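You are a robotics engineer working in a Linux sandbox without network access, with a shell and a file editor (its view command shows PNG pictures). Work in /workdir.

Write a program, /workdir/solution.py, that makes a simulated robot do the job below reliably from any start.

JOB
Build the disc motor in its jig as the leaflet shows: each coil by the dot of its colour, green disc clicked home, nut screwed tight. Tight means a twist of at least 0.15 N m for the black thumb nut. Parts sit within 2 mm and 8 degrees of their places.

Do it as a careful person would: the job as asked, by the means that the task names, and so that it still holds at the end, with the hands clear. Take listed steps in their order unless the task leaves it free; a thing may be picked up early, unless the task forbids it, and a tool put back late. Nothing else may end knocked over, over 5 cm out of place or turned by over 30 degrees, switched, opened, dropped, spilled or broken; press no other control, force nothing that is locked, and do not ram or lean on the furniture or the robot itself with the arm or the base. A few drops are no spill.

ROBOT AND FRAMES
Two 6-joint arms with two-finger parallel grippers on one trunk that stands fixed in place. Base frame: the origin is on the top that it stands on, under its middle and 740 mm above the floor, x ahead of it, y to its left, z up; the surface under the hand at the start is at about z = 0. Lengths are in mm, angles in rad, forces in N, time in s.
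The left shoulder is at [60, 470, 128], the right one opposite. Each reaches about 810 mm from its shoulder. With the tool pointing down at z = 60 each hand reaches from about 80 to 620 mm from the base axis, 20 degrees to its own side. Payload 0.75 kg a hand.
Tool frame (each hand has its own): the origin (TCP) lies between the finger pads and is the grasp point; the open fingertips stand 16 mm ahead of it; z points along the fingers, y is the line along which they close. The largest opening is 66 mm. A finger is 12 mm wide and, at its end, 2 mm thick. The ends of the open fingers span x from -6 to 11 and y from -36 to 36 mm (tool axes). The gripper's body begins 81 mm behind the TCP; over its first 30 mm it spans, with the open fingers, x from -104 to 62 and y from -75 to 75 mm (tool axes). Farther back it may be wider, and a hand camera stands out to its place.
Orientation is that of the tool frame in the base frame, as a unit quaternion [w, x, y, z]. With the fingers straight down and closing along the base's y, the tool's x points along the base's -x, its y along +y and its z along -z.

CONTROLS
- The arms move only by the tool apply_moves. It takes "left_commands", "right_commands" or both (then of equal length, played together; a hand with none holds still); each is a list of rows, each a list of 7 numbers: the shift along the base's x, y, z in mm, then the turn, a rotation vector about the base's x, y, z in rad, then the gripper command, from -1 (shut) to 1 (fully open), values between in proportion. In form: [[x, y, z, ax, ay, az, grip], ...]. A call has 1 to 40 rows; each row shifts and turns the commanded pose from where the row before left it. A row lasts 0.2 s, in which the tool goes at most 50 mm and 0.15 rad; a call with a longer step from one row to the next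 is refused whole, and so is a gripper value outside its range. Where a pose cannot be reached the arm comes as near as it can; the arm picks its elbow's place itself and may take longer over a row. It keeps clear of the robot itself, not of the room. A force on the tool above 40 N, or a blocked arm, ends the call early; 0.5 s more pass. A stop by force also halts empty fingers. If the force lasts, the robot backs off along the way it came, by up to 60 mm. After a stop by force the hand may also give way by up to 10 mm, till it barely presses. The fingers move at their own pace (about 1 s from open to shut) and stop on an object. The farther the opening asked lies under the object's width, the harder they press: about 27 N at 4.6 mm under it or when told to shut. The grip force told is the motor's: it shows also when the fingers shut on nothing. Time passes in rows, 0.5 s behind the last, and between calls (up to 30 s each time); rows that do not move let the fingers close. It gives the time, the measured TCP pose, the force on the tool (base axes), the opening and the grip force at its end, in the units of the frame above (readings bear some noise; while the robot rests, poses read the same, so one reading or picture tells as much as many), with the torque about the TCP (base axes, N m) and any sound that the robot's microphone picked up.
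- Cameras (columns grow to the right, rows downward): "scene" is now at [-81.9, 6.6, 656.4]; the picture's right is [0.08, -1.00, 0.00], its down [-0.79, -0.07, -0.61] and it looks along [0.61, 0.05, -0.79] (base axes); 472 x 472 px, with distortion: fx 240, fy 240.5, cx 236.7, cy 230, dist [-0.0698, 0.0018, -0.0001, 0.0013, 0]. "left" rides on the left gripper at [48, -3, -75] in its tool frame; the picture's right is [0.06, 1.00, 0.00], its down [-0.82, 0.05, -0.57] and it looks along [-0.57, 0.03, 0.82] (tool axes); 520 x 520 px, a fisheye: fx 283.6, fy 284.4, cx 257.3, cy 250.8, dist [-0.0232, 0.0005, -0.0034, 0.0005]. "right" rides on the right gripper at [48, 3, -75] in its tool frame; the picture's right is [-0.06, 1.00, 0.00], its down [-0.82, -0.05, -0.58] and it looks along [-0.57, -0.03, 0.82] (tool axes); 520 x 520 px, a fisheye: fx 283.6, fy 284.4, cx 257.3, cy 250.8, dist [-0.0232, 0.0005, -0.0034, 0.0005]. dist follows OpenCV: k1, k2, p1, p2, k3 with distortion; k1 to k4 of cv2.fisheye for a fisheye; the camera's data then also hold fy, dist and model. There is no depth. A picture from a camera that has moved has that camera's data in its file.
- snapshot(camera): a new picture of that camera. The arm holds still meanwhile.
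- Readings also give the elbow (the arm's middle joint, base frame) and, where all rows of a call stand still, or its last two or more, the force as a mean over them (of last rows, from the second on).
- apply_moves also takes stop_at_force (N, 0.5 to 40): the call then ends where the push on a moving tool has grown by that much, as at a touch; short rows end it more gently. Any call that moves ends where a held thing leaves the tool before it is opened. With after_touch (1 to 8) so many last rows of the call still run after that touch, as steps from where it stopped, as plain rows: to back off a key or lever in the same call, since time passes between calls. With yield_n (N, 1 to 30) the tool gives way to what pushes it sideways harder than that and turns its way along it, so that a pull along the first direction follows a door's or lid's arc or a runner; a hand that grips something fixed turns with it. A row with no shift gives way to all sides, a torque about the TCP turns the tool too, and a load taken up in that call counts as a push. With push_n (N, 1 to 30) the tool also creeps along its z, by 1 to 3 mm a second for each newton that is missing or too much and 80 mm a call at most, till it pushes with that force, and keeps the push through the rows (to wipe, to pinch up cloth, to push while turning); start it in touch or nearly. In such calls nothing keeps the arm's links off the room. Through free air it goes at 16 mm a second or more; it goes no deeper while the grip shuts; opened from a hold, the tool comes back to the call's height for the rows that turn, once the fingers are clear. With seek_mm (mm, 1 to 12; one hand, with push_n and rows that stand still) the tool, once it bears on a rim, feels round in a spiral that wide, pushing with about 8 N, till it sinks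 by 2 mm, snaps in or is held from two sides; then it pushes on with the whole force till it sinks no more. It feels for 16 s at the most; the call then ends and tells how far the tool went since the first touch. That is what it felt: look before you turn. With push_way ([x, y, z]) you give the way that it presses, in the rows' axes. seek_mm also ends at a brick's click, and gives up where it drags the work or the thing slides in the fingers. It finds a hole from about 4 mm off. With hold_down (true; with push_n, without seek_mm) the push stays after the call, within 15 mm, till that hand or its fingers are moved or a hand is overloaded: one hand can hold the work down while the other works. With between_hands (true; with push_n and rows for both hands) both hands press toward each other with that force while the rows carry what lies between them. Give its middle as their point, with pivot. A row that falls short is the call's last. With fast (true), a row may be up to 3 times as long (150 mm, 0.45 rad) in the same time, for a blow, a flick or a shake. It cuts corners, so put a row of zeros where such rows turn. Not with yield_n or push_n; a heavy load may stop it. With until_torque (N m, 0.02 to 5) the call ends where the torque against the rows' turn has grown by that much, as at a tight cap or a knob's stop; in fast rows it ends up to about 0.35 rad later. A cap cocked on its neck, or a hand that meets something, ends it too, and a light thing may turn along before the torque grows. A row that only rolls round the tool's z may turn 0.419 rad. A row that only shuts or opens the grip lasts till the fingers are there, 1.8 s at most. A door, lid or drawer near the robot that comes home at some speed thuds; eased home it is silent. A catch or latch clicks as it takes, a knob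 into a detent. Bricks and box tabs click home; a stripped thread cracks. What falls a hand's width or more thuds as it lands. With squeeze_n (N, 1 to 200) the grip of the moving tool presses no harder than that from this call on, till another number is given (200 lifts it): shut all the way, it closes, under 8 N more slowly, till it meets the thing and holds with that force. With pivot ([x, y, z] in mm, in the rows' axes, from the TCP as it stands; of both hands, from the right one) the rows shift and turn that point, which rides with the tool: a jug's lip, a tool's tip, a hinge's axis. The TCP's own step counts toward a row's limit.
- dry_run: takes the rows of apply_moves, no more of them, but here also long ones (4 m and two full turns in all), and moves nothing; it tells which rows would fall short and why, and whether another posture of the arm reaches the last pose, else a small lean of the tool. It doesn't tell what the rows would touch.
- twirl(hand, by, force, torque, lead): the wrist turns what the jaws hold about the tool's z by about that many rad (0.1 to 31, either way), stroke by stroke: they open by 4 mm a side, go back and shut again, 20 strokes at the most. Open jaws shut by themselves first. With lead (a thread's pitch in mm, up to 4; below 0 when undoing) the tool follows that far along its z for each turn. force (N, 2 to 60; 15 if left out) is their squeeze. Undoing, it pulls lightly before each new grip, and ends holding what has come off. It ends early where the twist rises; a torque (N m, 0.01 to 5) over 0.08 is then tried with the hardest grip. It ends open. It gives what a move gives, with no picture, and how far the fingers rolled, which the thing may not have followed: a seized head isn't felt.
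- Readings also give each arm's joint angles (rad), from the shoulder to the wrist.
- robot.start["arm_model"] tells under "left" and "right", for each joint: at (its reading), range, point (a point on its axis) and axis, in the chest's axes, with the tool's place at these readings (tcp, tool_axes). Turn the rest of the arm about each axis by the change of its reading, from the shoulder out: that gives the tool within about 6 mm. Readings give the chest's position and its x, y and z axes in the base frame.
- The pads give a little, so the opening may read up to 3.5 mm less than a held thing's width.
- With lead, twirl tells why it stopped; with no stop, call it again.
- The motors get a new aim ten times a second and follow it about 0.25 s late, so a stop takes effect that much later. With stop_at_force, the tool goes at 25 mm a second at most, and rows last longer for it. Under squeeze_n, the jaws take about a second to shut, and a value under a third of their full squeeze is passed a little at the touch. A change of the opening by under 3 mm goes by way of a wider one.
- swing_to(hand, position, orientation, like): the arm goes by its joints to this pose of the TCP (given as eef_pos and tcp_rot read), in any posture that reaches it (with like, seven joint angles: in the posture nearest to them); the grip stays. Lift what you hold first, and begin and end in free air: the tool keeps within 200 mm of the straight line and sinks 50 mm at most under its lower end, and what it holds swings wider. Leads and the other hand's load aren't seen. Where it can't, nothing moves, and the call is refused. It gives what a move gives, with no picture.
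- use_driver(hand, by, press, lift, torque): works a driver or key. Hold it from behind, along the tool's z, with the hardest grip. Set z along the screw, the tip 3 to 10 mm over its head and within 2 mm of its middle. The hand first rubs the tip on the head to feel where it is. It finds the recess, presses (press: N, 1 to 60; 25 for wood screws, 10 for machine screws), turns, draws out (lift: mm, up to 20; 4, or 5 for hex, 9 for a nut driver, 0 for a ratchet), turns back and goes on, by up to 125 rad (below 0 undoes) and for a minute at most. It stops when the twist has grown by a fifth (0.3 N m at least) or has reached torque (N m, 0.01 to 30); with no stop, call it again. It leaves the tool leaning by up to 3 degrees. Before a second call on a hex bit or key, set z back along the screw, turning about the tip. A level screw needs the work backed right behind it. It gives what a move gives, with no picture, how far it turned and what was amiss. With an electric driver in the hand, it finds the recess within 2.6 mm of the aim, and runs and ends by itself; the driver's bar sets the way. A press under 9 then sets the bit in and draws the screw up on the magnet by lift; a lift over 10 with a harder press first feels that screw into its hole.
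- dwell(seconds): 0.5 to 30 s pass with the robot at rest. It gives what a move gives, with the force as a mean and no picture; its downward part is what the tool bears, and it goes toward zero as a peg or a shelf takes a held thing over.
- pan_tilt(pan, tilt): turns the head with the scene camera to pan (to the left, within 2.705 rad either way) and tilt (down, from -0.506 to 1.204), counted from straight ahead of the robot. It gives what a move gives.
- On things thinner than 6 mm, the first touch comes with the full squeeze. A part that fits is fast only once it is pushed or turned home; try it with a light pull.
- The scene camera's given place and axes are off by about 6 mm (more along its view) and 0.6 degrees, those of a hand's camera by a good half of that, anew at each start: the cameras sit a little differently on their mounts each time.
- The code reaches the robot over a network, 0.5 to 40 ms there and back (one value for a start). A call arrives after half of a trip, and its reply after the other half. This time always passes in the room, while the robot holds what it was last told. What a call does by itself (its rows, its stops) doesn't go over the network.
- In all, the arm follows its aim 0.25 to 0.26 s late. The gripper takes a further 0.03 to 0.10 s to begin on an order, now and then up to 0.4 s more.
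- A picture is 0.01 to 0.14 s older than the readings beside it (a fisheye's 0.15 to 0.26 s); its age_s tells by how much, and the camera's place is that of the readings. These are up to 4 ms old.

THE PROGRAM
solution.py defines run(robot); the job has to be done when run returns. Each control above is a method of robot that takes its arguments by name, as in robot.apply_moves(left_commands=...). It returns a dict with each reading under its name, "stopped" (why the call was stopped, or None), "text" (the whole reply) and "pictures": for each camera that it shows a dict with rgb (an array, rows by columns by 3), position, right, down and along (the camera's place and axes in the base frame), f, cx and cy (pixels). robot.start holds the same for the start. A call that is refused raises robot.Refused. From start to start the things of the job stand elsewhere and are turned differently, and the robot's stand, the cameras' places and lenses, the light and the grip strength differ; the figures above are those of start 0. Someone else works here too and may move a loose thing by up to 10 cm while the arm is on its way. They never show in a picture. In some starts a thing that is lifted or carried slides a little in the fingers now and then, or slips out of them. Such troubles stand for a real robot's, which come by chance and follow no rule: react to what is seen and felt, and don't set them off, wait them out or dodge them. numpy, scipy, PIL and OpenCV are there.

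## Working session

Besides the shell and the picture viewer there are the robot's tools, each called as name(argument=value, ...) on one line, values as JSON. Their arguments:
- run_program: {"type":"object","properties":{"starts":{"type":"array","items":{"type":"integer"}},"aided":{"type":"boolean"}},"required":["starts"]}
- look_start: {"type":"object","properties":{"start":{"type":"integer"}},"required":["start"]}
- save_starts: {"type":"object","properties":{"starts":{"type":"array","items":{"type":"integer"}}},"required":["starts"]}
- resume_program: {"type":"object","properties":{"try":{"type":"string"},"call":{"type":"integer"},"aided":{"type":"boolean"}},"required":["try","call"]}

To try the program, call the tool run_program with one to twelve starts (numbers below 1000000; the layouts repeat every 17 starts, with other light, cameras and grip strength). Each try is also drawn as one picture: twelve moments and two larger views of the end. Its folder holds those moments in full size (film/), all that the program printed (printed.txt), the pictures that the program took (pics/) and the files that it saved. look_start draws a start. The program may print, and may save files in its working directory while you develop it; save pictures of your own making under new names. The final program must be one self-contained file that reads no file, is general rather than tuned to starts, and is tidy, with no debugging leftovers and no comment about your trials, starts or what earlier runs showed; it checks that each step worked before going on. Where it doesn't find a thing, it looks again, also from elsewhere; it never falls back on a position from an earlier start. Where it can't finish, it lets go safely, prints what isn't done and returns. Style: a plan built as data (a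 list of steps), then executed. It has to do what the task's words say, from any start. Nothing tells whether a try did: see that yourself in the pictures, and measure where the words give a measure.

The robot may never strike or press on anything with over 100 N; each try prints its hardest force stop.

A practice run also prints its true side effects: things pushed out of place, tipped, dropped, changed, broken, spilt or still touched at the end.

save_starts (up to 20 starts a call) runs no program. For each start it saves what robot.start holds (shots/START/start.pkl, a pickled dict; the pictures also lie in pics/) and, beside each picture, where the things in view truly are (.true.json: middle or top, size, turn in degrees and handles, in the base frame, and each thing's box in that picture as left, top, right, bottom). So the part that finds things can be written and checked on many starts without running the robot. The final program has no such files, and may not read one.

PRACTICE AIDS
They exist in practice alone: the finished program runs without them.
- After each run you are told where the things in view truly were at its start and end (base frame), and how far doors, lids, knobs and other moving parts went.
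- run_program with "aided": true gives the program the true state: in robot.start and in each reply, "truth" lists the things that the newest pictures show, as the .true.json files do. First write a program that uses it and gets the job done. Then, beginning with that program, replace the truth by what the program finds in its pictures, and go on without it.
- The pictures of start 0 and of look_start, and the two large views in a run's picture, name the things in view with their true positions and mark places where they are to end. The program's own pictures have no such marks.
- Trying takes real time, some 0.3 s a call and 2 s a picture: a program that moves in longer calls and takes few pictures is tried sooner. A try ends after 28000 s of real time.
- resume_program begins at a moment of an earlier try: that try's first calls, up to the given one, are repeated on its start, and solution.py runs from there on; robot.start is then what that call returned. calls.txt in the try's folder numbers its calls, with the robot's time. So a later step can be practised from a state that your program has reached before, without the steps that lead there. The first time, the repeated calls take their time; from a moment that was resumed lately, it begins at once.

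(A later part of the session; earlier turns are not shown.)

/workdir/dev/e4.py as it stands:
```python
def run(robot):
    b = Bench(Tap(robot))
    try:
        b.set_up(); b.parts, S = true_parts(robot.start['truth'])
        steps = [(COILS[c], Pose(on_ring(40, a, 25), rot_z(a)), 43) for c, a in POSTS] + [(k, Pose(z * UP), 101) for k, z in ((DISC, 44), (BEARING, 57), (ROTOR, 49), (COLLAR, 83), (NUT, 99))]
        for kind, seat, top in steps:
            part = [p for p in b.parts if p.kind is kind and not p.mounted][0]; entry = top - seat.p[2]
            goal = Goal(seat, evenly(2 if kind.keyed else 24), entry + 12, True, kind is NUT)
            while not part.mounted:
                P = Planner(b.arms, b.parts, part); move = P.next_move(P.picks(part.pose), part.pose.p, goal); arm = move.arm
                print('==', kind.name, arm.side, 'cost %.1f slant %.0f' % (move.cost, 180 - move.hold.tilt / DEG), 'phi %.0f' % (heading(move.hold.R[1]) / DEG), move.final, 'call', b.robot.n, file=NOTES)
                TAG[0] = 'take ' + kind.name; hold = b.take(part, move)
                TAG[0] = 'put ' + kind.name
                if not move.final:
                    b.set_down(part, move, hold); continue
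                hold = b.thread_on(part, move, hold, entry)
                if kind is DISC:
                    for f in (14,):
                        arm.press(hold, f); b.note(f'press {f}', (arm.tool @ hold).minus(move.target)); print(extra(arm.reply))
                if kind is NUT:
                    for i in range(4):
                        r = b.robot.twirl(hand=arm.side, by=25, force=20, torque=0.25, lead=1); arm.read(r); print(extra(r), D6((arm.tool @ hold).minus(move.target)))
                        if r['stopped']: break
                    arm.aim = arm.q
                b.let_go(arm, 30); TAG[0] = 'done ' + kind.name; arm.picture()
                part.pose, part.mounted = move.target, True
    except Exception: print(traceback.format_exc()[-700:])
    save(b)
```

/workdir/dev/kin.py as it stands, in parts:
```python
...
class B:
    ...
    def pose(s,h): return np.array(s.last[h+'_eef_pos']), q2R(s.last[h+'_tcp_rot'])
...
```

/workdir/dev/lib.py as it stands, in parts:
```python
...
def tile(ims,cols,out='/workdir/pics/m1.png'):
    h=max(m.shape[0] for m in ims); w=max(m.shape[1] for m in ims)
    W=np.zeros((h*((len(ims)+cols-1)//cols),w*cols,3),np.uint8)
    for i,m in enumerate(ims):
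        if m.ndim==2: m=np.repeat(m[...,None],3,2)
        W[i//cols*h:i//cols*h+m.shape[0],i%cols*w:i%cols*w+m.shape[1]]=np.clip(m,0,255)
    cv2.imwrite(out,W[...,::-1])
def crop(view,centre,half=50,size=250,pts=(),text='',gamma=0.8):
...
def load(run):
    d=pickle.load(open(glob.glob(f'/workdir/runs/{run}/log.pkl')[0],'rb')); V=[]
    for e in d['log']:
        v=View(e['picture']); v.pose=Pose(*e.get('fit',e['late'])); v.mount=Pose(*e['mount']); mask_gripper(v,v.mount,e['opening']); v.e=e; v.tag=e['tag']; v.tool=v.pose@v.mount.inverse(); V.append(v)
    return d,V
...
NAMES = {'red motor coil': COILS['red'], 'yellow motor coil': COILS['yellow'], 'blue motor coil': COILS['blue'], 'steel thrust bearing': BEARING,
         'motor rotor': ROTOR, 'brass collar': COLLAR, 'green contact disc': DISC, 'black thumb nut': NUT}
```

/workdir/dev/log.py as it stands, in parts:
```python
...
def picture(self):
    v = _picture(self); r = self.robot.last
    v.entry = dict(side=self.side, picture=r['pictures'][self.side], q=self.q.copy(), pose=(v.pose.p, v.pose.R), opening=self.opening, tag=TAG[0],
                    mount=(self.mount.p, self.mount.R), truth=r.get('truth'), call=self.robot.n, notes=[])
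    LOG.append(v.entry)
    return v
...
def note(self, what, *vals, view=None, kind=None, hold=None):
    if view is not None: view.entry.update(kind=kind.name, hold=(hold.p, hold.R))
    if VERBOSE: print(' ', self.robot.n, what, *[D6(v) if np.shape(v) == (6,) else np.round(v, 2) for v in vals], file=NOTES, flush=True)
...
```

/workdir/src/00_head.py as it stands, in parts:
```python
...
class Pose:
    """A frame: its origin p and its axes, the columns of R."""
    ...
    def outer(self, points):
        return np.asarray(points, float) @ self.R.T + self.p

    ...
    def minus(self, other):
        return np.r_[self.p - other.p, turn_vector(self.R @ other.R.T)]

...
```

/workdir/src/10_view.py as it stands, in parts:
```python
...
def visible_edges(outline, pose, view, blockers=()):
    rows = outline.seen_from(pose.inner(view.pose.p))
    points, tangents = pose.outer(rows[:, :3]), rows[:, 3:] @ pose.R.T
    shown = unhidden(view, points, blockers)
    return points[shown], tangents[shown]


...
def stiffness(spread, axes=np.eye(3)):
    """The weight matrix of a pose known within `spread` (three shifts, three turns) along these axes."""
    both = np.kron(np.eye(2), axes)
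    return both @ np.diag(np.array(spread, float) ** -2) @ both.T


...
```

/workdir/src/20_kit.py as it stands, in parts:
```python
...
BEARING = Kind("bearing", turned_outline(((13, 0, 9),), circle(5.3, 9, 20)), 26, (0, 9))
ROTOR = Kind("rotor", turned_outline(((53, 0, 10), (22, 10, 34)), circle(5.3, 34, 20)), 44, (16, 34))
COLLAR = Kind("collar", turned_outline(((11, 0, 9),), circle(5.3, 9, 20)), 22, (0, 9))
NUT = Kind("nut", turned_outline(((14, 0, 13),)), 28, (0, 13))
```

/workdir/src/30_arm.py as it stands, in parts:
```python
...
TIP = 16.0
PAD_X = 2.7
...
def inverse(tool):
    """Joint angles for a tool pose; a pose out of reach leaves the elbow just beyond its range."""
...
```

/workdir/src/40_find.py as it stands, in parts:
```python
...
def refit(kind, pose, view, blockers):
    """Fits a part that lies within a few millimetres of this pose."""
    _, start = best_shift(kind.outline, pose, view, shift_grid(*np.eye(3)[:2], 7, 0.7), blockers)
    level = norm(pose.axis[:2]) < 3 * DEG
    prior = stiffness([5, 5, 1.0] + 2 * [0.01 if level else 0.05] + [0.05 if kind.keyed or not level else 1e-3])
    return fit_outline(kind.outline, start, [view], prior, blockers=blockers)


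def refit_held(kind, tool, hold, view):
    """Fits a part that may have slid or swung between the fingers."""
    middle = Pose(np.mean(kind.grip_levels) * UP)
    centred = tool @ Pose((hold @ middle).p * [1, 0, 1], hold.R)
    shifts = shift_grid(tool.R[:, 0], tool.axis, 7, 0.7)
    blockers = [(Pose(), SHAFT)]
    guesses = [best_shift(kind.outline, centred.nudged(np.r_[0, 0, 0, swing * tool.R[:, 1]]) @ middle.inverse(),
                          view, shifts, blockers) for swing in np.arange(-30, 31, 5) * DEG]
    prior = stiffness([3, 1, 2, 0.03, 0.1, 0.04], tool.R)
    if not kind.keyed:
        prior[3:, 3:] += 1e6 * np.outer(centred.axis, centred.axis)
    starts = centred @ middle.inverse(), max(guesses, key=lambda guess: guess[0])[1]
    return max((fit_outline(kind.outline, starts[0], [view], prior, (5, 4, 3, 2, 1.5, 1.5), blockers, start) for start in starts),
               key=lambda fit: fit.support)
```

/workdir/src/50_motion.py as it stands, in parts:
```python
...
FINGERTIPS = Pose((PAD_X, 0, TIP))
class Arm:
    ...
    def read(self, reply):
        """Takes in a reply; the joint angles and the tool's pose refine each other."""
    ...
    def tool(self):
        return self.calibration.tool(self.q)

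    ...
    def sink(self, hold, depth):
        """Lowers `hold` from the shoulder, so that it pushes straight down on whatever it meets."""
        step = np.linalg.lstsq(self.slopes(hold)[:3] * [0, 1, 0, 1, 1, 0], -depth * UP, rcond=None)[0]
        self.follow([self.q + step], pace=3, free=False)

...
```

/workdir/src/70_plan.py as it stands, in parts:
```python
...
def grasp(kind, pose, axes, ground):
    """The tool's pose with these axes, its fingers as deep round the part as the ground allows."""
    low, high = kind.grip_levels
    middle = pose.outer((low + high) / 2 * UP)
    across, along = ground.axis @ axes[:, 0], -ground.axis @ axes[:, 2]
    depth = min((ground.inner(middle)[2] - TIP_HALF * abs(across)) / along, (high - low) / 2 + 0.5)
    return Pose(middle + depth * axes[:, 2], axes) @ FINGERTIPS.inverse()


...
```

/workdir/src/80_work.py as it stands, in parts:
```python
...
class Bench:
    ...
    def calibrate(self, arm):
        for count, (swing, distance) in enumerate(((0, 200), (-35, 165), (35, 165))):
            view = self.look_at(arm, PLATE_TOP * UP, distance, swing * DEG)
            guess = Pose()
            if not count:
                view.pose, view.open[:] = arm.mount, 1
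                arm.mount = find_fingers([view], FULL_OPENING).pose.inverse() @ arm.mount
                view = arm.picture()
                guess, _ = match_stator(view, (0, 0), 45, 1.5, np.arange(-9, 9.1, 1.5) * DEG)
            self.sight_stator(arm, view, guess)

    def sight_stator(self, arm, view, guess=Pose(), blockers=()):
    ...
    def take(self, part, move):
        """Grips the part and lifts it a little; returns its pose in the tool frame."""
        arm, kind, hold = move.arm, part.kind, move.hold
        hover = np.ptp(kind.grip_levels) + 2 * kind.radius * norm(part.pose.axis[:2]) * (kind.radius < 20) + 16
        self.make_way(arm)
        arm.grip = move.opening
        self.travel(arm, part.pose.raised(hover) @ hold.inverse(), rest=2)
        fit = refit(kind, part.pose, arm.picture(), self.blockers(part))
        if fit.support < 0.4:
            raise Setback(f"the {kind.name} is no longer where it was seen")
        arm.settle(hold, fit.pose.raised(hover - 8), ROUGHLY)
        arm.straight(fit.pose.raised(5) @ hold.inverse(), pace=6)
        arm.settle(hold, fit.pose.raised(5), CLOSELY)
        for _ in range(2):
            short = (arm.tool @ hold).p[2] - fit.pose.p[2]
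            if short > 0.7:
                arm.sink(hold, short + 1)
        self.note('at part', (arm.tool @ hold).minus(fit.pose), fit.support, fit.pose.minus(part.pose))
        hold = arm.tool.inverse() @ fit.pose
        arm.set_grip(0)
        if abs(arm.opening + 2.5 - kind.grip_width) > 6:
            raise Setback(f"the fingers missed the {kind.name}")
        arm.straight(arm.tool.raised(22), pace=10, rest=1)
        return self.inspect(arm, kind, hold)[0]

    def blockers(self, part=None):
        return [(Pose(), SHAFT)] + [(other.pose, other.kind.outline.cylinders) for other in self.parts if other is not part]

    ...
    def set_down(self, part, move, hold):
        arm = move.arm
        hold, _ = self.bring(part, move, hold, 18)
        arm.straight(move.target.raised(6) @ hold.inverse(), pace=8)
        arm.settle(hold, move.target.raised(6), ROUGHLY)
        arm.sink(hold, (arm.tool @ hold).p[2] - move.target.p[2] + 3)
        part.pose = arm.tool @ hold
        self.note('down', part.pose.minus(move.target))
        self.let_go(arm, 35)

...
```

```bash
cd /workdir/dev && sed -e 's/  */ /g' ../runs/014*/notes.txt | grep -v sight | cut -c1-60
```

```text
== red coil right cost 1.0 slant 24 phi -90 True call 16
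 24 at part [-0.5 -0.1 1.4 0.1 -0.2 0. ] 0.7 [-1. 1.7 -0.4 -
 27 held [-0.9 0.1 0.7 0.7 -2.1 -0. ] 0.7 22.8
 29 held [ 0.1 -0.1 0. 0.2 0.1 0.2] 0.68 22.8
 37 settled [ 0.4 0. 21.7 0.2 -0. 0.3]
 38 sunk [ 1.2 -0.2 17.9 -0. -0. 0.4]
 40 settled [ 0.3 -0.1 24.2 -0.3 0.4 0.3]
 41 sunk [ 2.6 1.2 17.5 -0.4 0.5 -0. ]
 47 settled [ 0.5 -0.6 23. -1. 1.1 0.6]
 48 sunk [ 2.3 0.3 17.8 -1.2 1.1 0.3]
 56 settled [ 0.5 0.4 24. -1.4 1.6 0.9]
 57 sunk [ 0.8 2.1 15.5 -1.8 1.9 0.9]
 64 settled [-0.5 0.4 19.4 -0. 0.5 0.4]
 65 sunk [ 0.7 1.3 12. -0.4 0.5 0.1]
 66 slid [ 1. 1.1 5.7 0.3 -0.1 -0.3]
 67 slid [ 1. 1.2 -0.7 0.2 -0.1 0. ]
 68 pressed [ 1. 1.4 -0.7 0.3 -0.1 -0. ]
== yellow coil right cost 2.1 slant 24 phi 90 True call 72
 79 at part [0. 1.2 1.8 0.3 0.1 0. ] 0.6 [ 0.2 -0.1 -1.6 0.6
 82 held [ 0.9 -0. -0.4 1.2 4.9 0.6] 0.6 22.8
 84 held [ 0.1 0.5 -1.4 -1. -2. -0.3] 0.7 22.8
 88 settled [-0.2 -0.2 23.9 -0.1 0.3 0.2]
 89 sunk [-0.3 0.5 17.5 -0.3 0.5 0.2]
 94 settled [ 0.5 0.1 22.3 -0.4 0.8 0.5]
 95 sunk [ 1.7 0.4 19.4 -0.5 0.7 0.3]
 100 settled [ 0.2 0. 25.3 -0.7 1.3 0.4]
 101 sunk [-0.1 0.8 17.7 -1.1 1.7 0.7]
 105 settled [-0.1 -0.5 21.8 -0.2 0.3 0. ]
 106 sunk [-0.6 0.1 10.4 -0.8 0.8 0.3]
 107 slid [-0.6 0.2 1.7 -1.2 1.1 0.1]
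 108 pressed [-0.5 0.3 1.4 -1.1 1.2 -0. ]
== blue coil right cost 1.7 slant 12 phi -90 True call 112
 119 at part [ 0.8 -0.6 1.1 -0.1 -0.2 -0.1] 0.72 [-0.3 0. -1
 122 held [0.5 0.1 0.3 1.2 1. 0.5] 0.69 22.8
 124 held [ 0.2 0.6 -0.7 -1.3 -0.1 -0.1] 0.65 22.8
 128 settled [-0.6 0.2 21.6 0.2 0.5 0.3]
 129 sunk [ 0.3 -0.2 11.4 -0.4 0.5 0.3]
 130 slid [ 0.2 -0.2 3.2 -0.1 0.1 -0.4]
 131 pressed [ 0. -0.4 0.6 -0.1 0.2 -0.5]
== red coil left cost 0.4 slant 12 phi -90 True call 135
 145 at part [ 1.2 -0.7 1.2 0.3 -0.8 -0.1] 0.68 [ 1.6 -1.1 -
 148 held [-1.1 0.6 1.4 -0.6 -0.5 -0.1] 0.7 22.8
 150 held [ 0.3 0.1 -0.9 -0.5 -0.6 0.4] 0.74 22.8
 152 settled [-0.2 -0.2 22.5 0.1 0.3 0.2]
 153 sunk [-0. -1.9 14.9 -0. 0.6 0.3]
 154 slid [-0.4 -1.4 2.9 -0.3 0.2 -0.1]
 155 pressed [-0.4 -1.3 1.2 -0.1 -0. -0.3]
== yellow coil right cost 0.4 slant 12 phi -90 True call 159
 167 at part [-0.3 0.6 0.4 0.6 0.5 0. ] 0.73 [-0.4 -0.3 -1. 
 170 held [-0.7 -0.1 0.7 0.6 0.7 0.1] 0.73 22.8
 172 held [-0. 0.3 -0.4 -0.8 -0.2 -0.3] 0.68 22.8
 177 settled [-0.6 0.4 23.7 0. -0.2 0. ]
 178 sunk [ 0.2 -0.2 9.3 -0.8 -0.2 0.2]
 179 slid [ 0. -0.3 -1.1 -1.6 -0.2 0.6]
 180 pressed [-0.1 -0.3 -1.1 -1.7 -0.1 0.5]
== blue coil left cost 5.9 slant 34 phi -0 True call 184
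 195 at part [ 0.2 -0.1 0.7 -0.4 0.2 0.6] 0.69 [ 2. -0.5 -1.
 198 held [-0.1 0.4 -1.6 0.4 -3. -1.2] 0.72 24.8
 201 held [-1. -0.2 1.9 -0.1 0.3 1.2] 0.68 24.8
 202 settled [ 0.3 -0. 22.6 0.1 0.1 0.2]
 203 sunk [-0.2 0.7 9.6 0.5 0.9 0.3]
 204 slid [-0.3 0.6 2.6 0.7 1.2 0.2]
 205 pressed [-0.6 0.8 2.5 0.9 1.2 0. ]
== green disc right cost 0.6 slant 12 phi 45 True call 209
 217 at part [ 0.7 -0.8 1.6 -0.6 0.3 -0.2] 0.72 [-0. -1.9 -2
 220 held [-0.2 -1. -1. -0. -0.1 -0. ] 0.65 29.0
 222 held [-0.3 -0.4 -0.1 -1. 0.3 -0.2] 0.75 29.0
 226 settled [ 0.5 0.1 62.7 0.1 -0.6 0.2]
 227 sunk [ 2.2 0. 49.8 -0.8 -0.6 0.2]
 228 slid [ 0. 1.2 37.4 0.1 -0.1 0.1]
 229 slid [-0. 0.3 22.5 -0.1 0. 0. ]
 230 slid [ 0.7 -0.6 8.2 -0.1 0.1 -0.3]
 231 slid [-0.2 0.6 -1.2 -0.4 0.3 -0. ]
 232 pressed [-0.1 0.6 -1.2 -0.4 0.3 -0.1]
 233 press 14 [-0.2 0.4 -1.2 -0.5 0.3 -0.1]
== bearing right cost 0.9 slant 24 phi 150 True call 237
 246 at part [ 0.1 -0.4 0.6 0.2 0.4 0.9] 0.71 [-1. -0.5 -0.2
 249 held [-1.5 -0.3 2.7 0.5 -1.4 -0.2] 0.61 24.8
 251 held [ 0.2 -0. -0.4 -0. 1.8 0. ] 0.64 24.8
 253 settled [-0.3 0.3 49.2 0.1 -0.3 0.3]
 254 sunk [-0.3 -0.6 37.2 -1. 0.1 0.6]
 255 slid [ 0.9 1.3 25.7 0.4 0. -0.1]
 256 slid [ 0.7 1.3 13.8 0.4 -0.3 0.1]
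 257 slid [ 0.7 1.3 4.9 0.5 0. -0.3]
 258 slid [ 0.5 1.7 -0.8 0.3 0.1 -0.3]
 259 pressed [ 0.6 1.7 -0.7 0.5 0.2 -0.2]
== rotor right cost 0.0 slant 0 phi -105 True call 263
 271 at part [ 1.7 -0.5 -1.4 -0.1 -0.1 -0.3] 0.64 [ 1.4 -0.1
 274 held [ 0.4 -1.6 -0.2 -0.1 -0.7 0. ] 0.56 42.3
 276 held [ 0.2 0.4 -0.2 0.4 0.2 0. ] 0.59 42.3
 279 settled [ 0.5 0.5 55.9 0.3 0.2 0.1]
 280 sunk [ 2.1 0.5 44.3 -0.7 0.5 0.3]
 281 slid [ 0.7 -1.8 28.4 -0.5 0.2 0. ]
 282 slid [-0.8 0.1 14. 0. 0.2 -0.2]
 283 slid [-0.3 -0.4 2.8 -0. -0.1 0.1]
 284 pressed [-0.8 -0.4 -1.1 0. 0.1 0.2]
== collar right cost 0.0 slant 0 phi 150 True call 288
 296 at part [ 2.4 1.1 0. 0.3 -0.7 0. ] 0.8 [-0.6 -0.7 -0.7 
 299 held [-1.8 -0.2 1.5 0.5 -2.3 -0. ] 0.83 21.0
 301 held [ 0.1 0. -0.2 -0. 0.3 0. ] 0.83 21.0
 305 settled [-0.5 0.3 21.8 -0. 0.1 -0.2]
 306 sunk [ 1.6 1. 11.5 -0.7 0.1 -0.2]
 307 slid [ 0.5 1.6 6. 0.2 -0.1 0.3]
 308 slid [ 0.3 0.3 -1.9 -0.5 0.3 0.5]
 309 pressed [ 0.3 0.3 -1.9 -0.5 0.3 0.5]
== nut left cost 5.0 slant 0 phi 180 False call 313
 321 at part [-0.8 -0.2 -1.1 -0.4 0.7 -0.1] 0.5 [ 0.3 -0.2 0
 324 held [-2.9 -0.4 5.8 0.2 1. -0. ] 0.78 26.9
 326 held [-0.2 -0. 0.3 0. -0.2 0. ] 0.78 26.9
 329 down [-0.1 0.5 -4.3 0.2 0.5 0.3]
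```

```bash
cd /workdir/dev && python - <<'E'
from lib import *
d,V=load('014*')
print([(i,v.tag) for i,v in enumerate(V)][-19:])
ims=[]
for i,half in ((34,110),(38,65),(42,110),(43,130),(46,60),(47,60),(48,50),(50,65)):
    v=V[i]; K=[k for k in NAMES.values() if k.name in v.tag][0]
    pts=[visible_edges(K.outline,v.tool@Pose(*v.e['hold']),v)[0]] if 'hold' in v.e else []
    c=v.tool.outer([2,0,10]) if pts else {43:[0,0,70],47:[0,0,90],48:[118,247,22]}[i]
    ims.append(crop(v,c,half,400,pts,text=f"{i} {v.tag}",gamma=.6))
tile(ims,4)
E
```

```text
[(32, 'take green disc'), (33, 'take green disc'), (34, 'put green disc'), (35, 'done green disc'), (36, 'take bearing'), (37, 'take bearing'), (38, 'put bearing'), (39, 'done bearing'), (40, 'take rotor'), (41, 'take rotor'), (42, 'put rotor'), (43, 'done rotor'), (44, 'take collar'), (45, 'take collar'), (46, 'put collar'), (47, 'done collar'), (48, 'take nut'), (49, 'take nut'), (50, 'put nut')]
```

View /workdir/pics/m1.png

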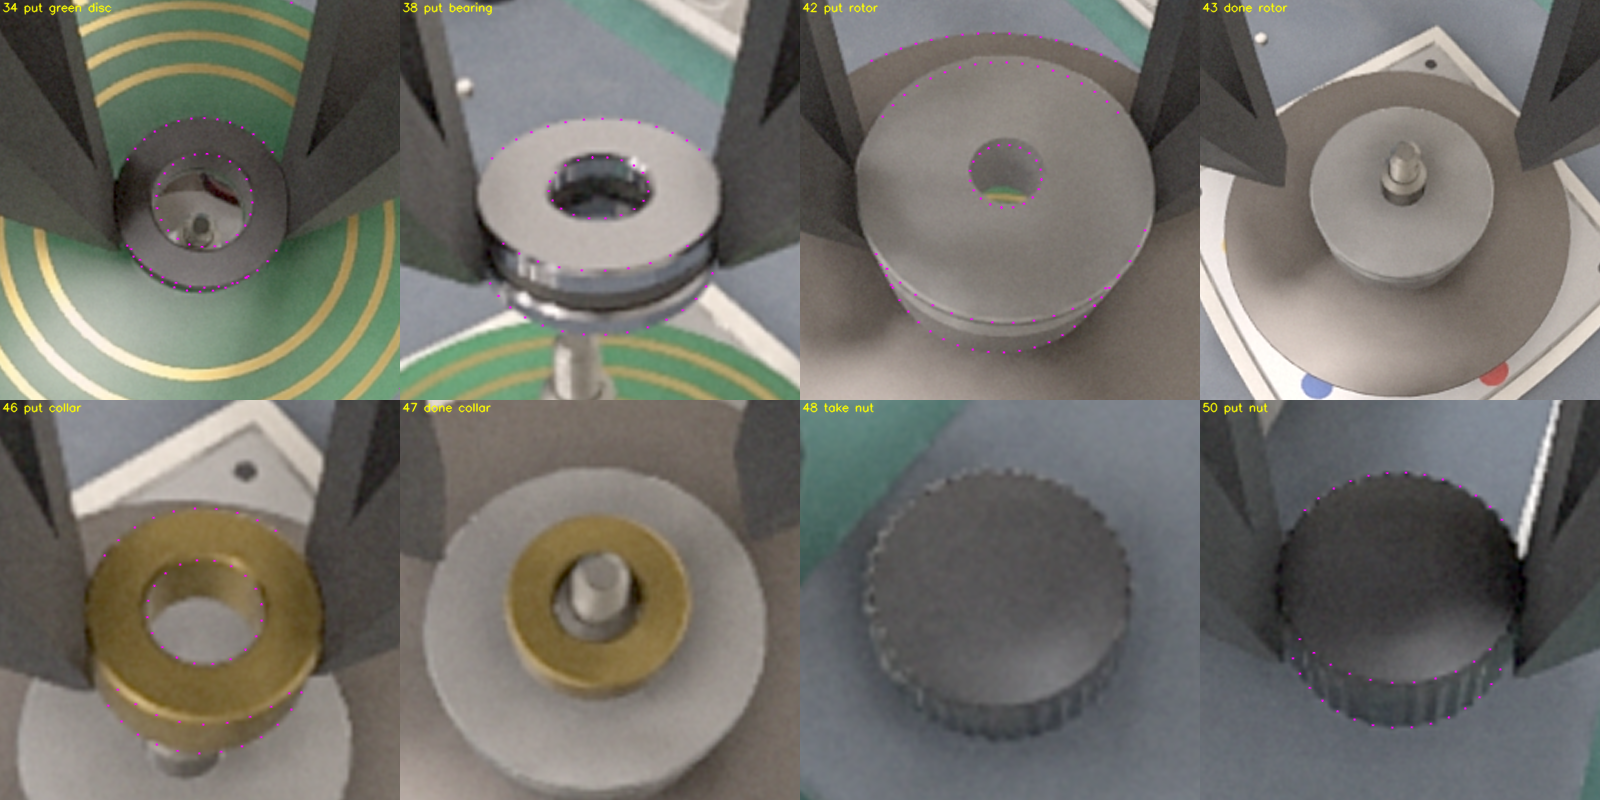

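```bash
cd /workdir && python - <<'E'
s=open('src/80_work.py').read()
s=s.replace("""        part.pose = arm.tool @ hold
        self.note('down', part.pose.minus(move.target))
""","""        self.note('down', (arm.tool @ hold).minus(move.target))
        part.pose = move.target
""")
s=s.replace("""        fit = refit(kind, part.pose, arm.picture(), self.blockers(part))
""","""        view = arm.picture()
        fit = refit(kind, part.pose, view, self.blockers(part))
        self.note('hover', fit.pose.minus(part.pose), fit.support, view=view, kind=kind, hold=arm.tool.inverse() @ fit.pose)
""").replace("(arm.tool @ hold).minus(fit.pose), fit.support, fit.pose.minus(part.pose))","(arm.tool @ hold).minus(fit.pose))")
s=s.replace("arm.sink(hold, short + 1)","arm.sink(hold, short + 2)").replace("if short > 0.7:","if short > -0.5:")
open('src/80_work.py','w').write(s)
s=open('src/70_plan.py').read()
s=s.replace("return Pose(middle + depth * axes[:, 2], axes) @ FINGERTIPS.inverse()","return Pose(middle + depth * axes[:, 2], axes) @ Pose((0 if kind is NUT else -PAD_X, 0, -TIP))")
open('src/70_plan.py','w').write(s)
s=open('src/20_kit.py').read()
s=s.replace("((14, 0, 13),)","((13.3, 0, 13),)").replace("(53, 0, 10), (22, 10, 34)","(53, 0, 7), (22, 7, 34)")
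open('src/20_kit.py','w').write(s)
s=open('src/40_find.py').read()
s=s.replace("stiffness([3, 1, 2, 0.03, 0.1, 0.04], tool.R)","stiffness([3, 1, 1, 0.005, 0.01, 0.04], tool.R)")
open('src/40_find.py','w').write(s)
E
sed -i 's/print(extra(arm.reply))/pass/' dev/e4.py
python dev/build.py log.py e4.py
```

```text
1275 lines
```

run_program(starts=[7,37,15], aided=true)

```text
start 7: the program ran to its end; ended at 63 s after 46 calls; force stops 0; side effects: none; picture: runs/015_start7/film.png
truly, at the start (base frame, mm): red motor coil middle [409.0, 14.0, 25.0], turned 50.0 degrees; yellow motor coil middle [204.0, 129.0, 25.0], turned 90.0 degrees; blue motor coil middle [355.0, 45.0, 25.0], turned -173.0 degrees; red motor coil middle [286.0, 102.0, 25.0], turned 57.0 degrees; yellow motor coil middle [211.0, -3.0, 25.0], turned 77.0 degrees; blue motor coil middle [428.0, 122.0, 25.0], turned 155.0 degrees; steel thrust bearing middle [187.0, -45.0, 20.0], turned 89.0 degrees; motor rotor middle [381.0, -240.0, 32.0], turned -90.0 degrees; brass collar middle [225.0, 177.0, 20.0], turned -15.0 degrees; green contact disc middle [173.0, -242.0, 22.0], turned -108.0 degrees; black thumb nut middle [382.0, 194.0, 22.0], turned 47.0 degrees; motor stator middle [309.0, -75.0, 58.0], turned -90.0 degrees; motor board middle [309.0, -75.0, 12.0], turned -90.0 degrees; motor leaflet middle [569.0, -73.0, 133.0], turned -88.0 degrees; blue work shirt middle [276.0, 387.0, 44.0], its own corners (two of the hem, then the upper outer ends) [[183.0, 380.0, 3.0], [286.0, 405.0, 2.0], [195.0, 264.0, 12.0], [208.0, 447.0, 1.0]], the middle of its top edge [384.0, 356.0, 5.0], 12% lying open
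truly, at the end (base frame, mm): yellow motor coil middle [190.0, 71.0, 25.0], turned 90.0 degrees; blue motor coil middle [355.0, 45.0, 25.0], turned -173.0 degrees; red motor coil middle [286.0, 102.0, 25.0], turned 57.0 degrees; yellow motor coil middle [211.0, -3.0, 25.0], turned 77.0 degrees; blue motor coil middle [428.0, 122.0, 25.0], turned 155.0 degrees; steel thrust bearing middle [187.0, -45.0, 20.0], turned 89.0 degrees; motor rotor middle [381.0, -240.0, 32.0], turned -90.0 degrees; brass collar middle [225.0, 177.0, 20.0], turned -15.0 degrees; green contact disc middle [173.0, -242.0, 22.0], turned -109.0 degrees; black thumb nut middle [382.0, 194.0, 22.0], turned 47.0 degrees; blue work shirt middle [276.0, 387.0, 44.0], its own corners (two of the hem, then the upper outer ends) [[183.0, 380.0, 3.0], [286.0, 405.0, 2.0], [195.0, 264.0, 12.0], [208.0, 447.0, 1.0]], the middle of its top edge [384.0, 356.0, 5.0], 12% lying open; motor stator middle [309.0, -75.0, 58.0], turned -90.0 degrees; motor board middle [309.0, -75.0, 12.0], turned -90.0 degrees; motor leaflet middle [569.0, -73.0, 133.0], turned -88.0 degrees
Traceback (most recent call last):
  File "solution.py", line 1258, in run
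    TAG[0] = 'take ' + kind.name; hold = b.take(part, move)
                                         ~~~~~~^^^^^^^^^^^^
  File "solution.py", line 1119, in take
    raise Setback(f"the {kind.name} is no longer where it was seen")
<run_path>.Setback: the yellow coil is no longer where it was seen

start 37: the program ran to its end; ended at 404 s after 322 calls; force stops 0; side effects: none; picture: runs/015_start37/film.png
truly, at the start (base frame, mm): red motor coil middle [423.0, -2.0, 25.0], turned -94.0 degrees; yellow motor coil middle [256.0, 116.0, 25.0], turned -70.0 degrees; blue motor coil middle [321.0, 32.0, 25.0], turned 96.0 degrees; red motor coil middle [312.0, 82.0, 25.0], turned 136.0 degrees; yellow motor coil middle [177.0, 46.0, 25.0], turned 142.0 degrees; blue motor coil middle [357.0, 137.0, 25.0], turned 31.0 degrees; steel thrust bearing middle [171.0, 114.0, 20.0], turned 27.0 degrees; motor rotor middle [378.0, -306.0, 32.0], turned -138.0 degrees; brass collar middle [215.0, -1.0, 20.0], turned -35.0 degrees; green contact disc middle [179.0, -284.0, 22.0], turned 101.0 degrees; black thumb nut middle [427.0, 172.0, 22.0], turned -147.0 degrees; motor stator middle [309.0, -75.0, 58.0], turned -90.0 degrees; motor board middle [309.0, -75.0, 12.0], turned -90.0 degrees; motor leaflet middle [579.0, -51.0, 133.0], turned -92.0 degrees; blue work shirt middle [276.0, 387.0, 44.0], its own corners (two of the hem, then the upper outer ends) [[183.0, 380.0, 3.0], [286.0, 406.0, 2.0], [195.0, 264.0, 13.0], [208.0, 447.0, 1.0]], the middle of its top edge [384.0, 356.0, 5.0], 12% lying open
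truly, at the end (base frame, mm): red motor coil middle [308.0, -116.0, 35.0], turned -90.0 degrees; yellow motor coil middle [343.0, -95.0, 35.0], turned -30.0 degrees; yellow motor coil middle [274.0, -55.0, 35.0], turned -29.0 degrees; blue motor coil middle [274.0, -96.0, 35.0], turned -150.0 degrees; motor rotor middle [309.0, -76.0, 65.0], turned -106.0 degrees; brass collar middle [309.0, -75.0, 87.0], turned 0.0 degrees; green contact disc middle [309.0, -75.0, 51.0], turned 45.0 degrees; black thumb nut middle [405.0, 86.0, 22.0], turned -152.0 degrees; grey work shirt middle [288.0, -521.0, 46.0], its own corners (two of the hem, then the upper outer ends) [[383.0, -563.0, 2.0], [354.0, -545.0, 2.0], [385.0, -481.0, 31.0], [383.0, -494.0, 4.0]], the middle of its top edge [230.0, -499.0, 80.0], 12% lying open; blue work shirt middle [276.0, 387.0, 44.0], its own corners (two of the hem, then the upper outer ends) [[183.0, 380.0, 3.0], [286.0, 406.0, 2.0], [195.0, 264.0, 13.0], [208.0, 447.0, 1.0]], the middle of its top edge [384.0, 356.0, 5.0], 12% lying open; motor leaflet middle [579.0, -51.0, 133.0], turned -92.0 degrees; motor stator middle [309.0, -75.0, 58.0], turned -90.0 degrees; motor board middle [309.0, -75.0, 12.0], turned -90.0 degrees
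Traceback (most recent call last):
  File "solution.py", line 1258, in run
    TAG[0] = 'take ' + kind.name; hold = b.take(part, move)
                                         ~~~~~~^^^^^^^^^^^^
  File "solution.py", line 1119, in take
    raise Setback(f"the {kind.name} is no longer where it was seen")
<run_path>.Setback: the nut is no longer where it was seen

start 15: the program ran to its end; ended at 630 s after 478 calls; force stops 0; side effects: none; picture: runs/015_start15/film.png
truly, at the start (base frame, mm): red motor coil middle [429.0, 45.0, 25.0], turned -90.0 degrees; yellow motor coil middle [194.0, 80.0, 10.0], turned 40.0 degrees; blue motor coil middle [359.0, 45.0, 25.0], turned -90.0 degrees; red motor coil middle [380.0, 99.0, 25.0], turned 50.0 degrees; yellow motor coil middle [303.0, 64.0, 25.0], turned 163.0 degrees; blue motor coil middle [429.0, 105.0, 25.0], turned -90.0 degrees; steel thrust bearing middle [262.0, -18.0, 20.0], turned -52.0 degrees; motor rotor middle [431.0, -240.0, 32.0], turned -90.0 degrees; brass collar middle [476.0, 39.0, 20.0], turned -124.0 degrees; green contact disc middle [231.0, -238.0, 22.0], turned -138.0 degrees; black thumb nut middle [400.0, 156.0, 22.0], turned -25.0 degrees; motor stator middle [359.0, -75.0, 58.0], turned -90.0 degrees; blue work shirt middle [326.0, 388.0, 44.0], its own corners (two of the hem, then the upper outer ends) [[233.0, 380.0, 3.0], [336.0, 405.0, 2.0], [245.0, 264.0, 12.0], [258.0, 447.0, 1.0]], the middle of its top edge [434.0, 356.0, 5.0], 12% lying open; motor board middle [359.0, -75.0, 12.0], turned -90.0 degrees; motor leaflet middle [619.0, -72.0, 133.0], turned -88.0 degrees
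truly, at the end (base frame, mm): red motor coil middle [368.0, -19.0, 38.0], turned 38.0 degrees; yellow motor coil middle [324.0, -54.0, 35.0], turned 150.0 degrees; blue motor coil middle [317.0, -83.0, 37.0], turned -154.0 degrees; motor rotor middle [359.0, -74.0, 71.0], turned -72.0 degrees; green contact disc middle [359.0, -74.0, 57.0], turned -149.0 degrees; black thumb nut middle [359.0, -74.0, 104.0], turned 14.0 degrees; motor stator middle [359.0, -74.0, 58.0], turned -90.0 degrees; motor board middle [359.0, -75.0, 12.0], turned -90.0 degrees; blue work shirt middle [326.0, 388.0, 44.0], its own corners (two of the hem, then the upper outer ends) [[233.0, 380.0, 3.0], [336.0, 405.0, 2.0], [245.0, 264.0, 12.0], [258.0, 447.0, 1.0]], the middle of its top edge [434.0, 356.0, 5.0], 12% lying open; motor leaflet middle [619.0, -72.0, 133.0], turned -88.0 degrees
fingers rolled: 4.677 | strokes: 4 [  -1.4    1.1   -3.1   -4.4   -1.6 -149.3]
fingers rolled: 0.0 | strokes: 0 | stopped: the grip shut on nothing [  1.3  -7.7 -12.5  -1.5   1.2  29.7]
```

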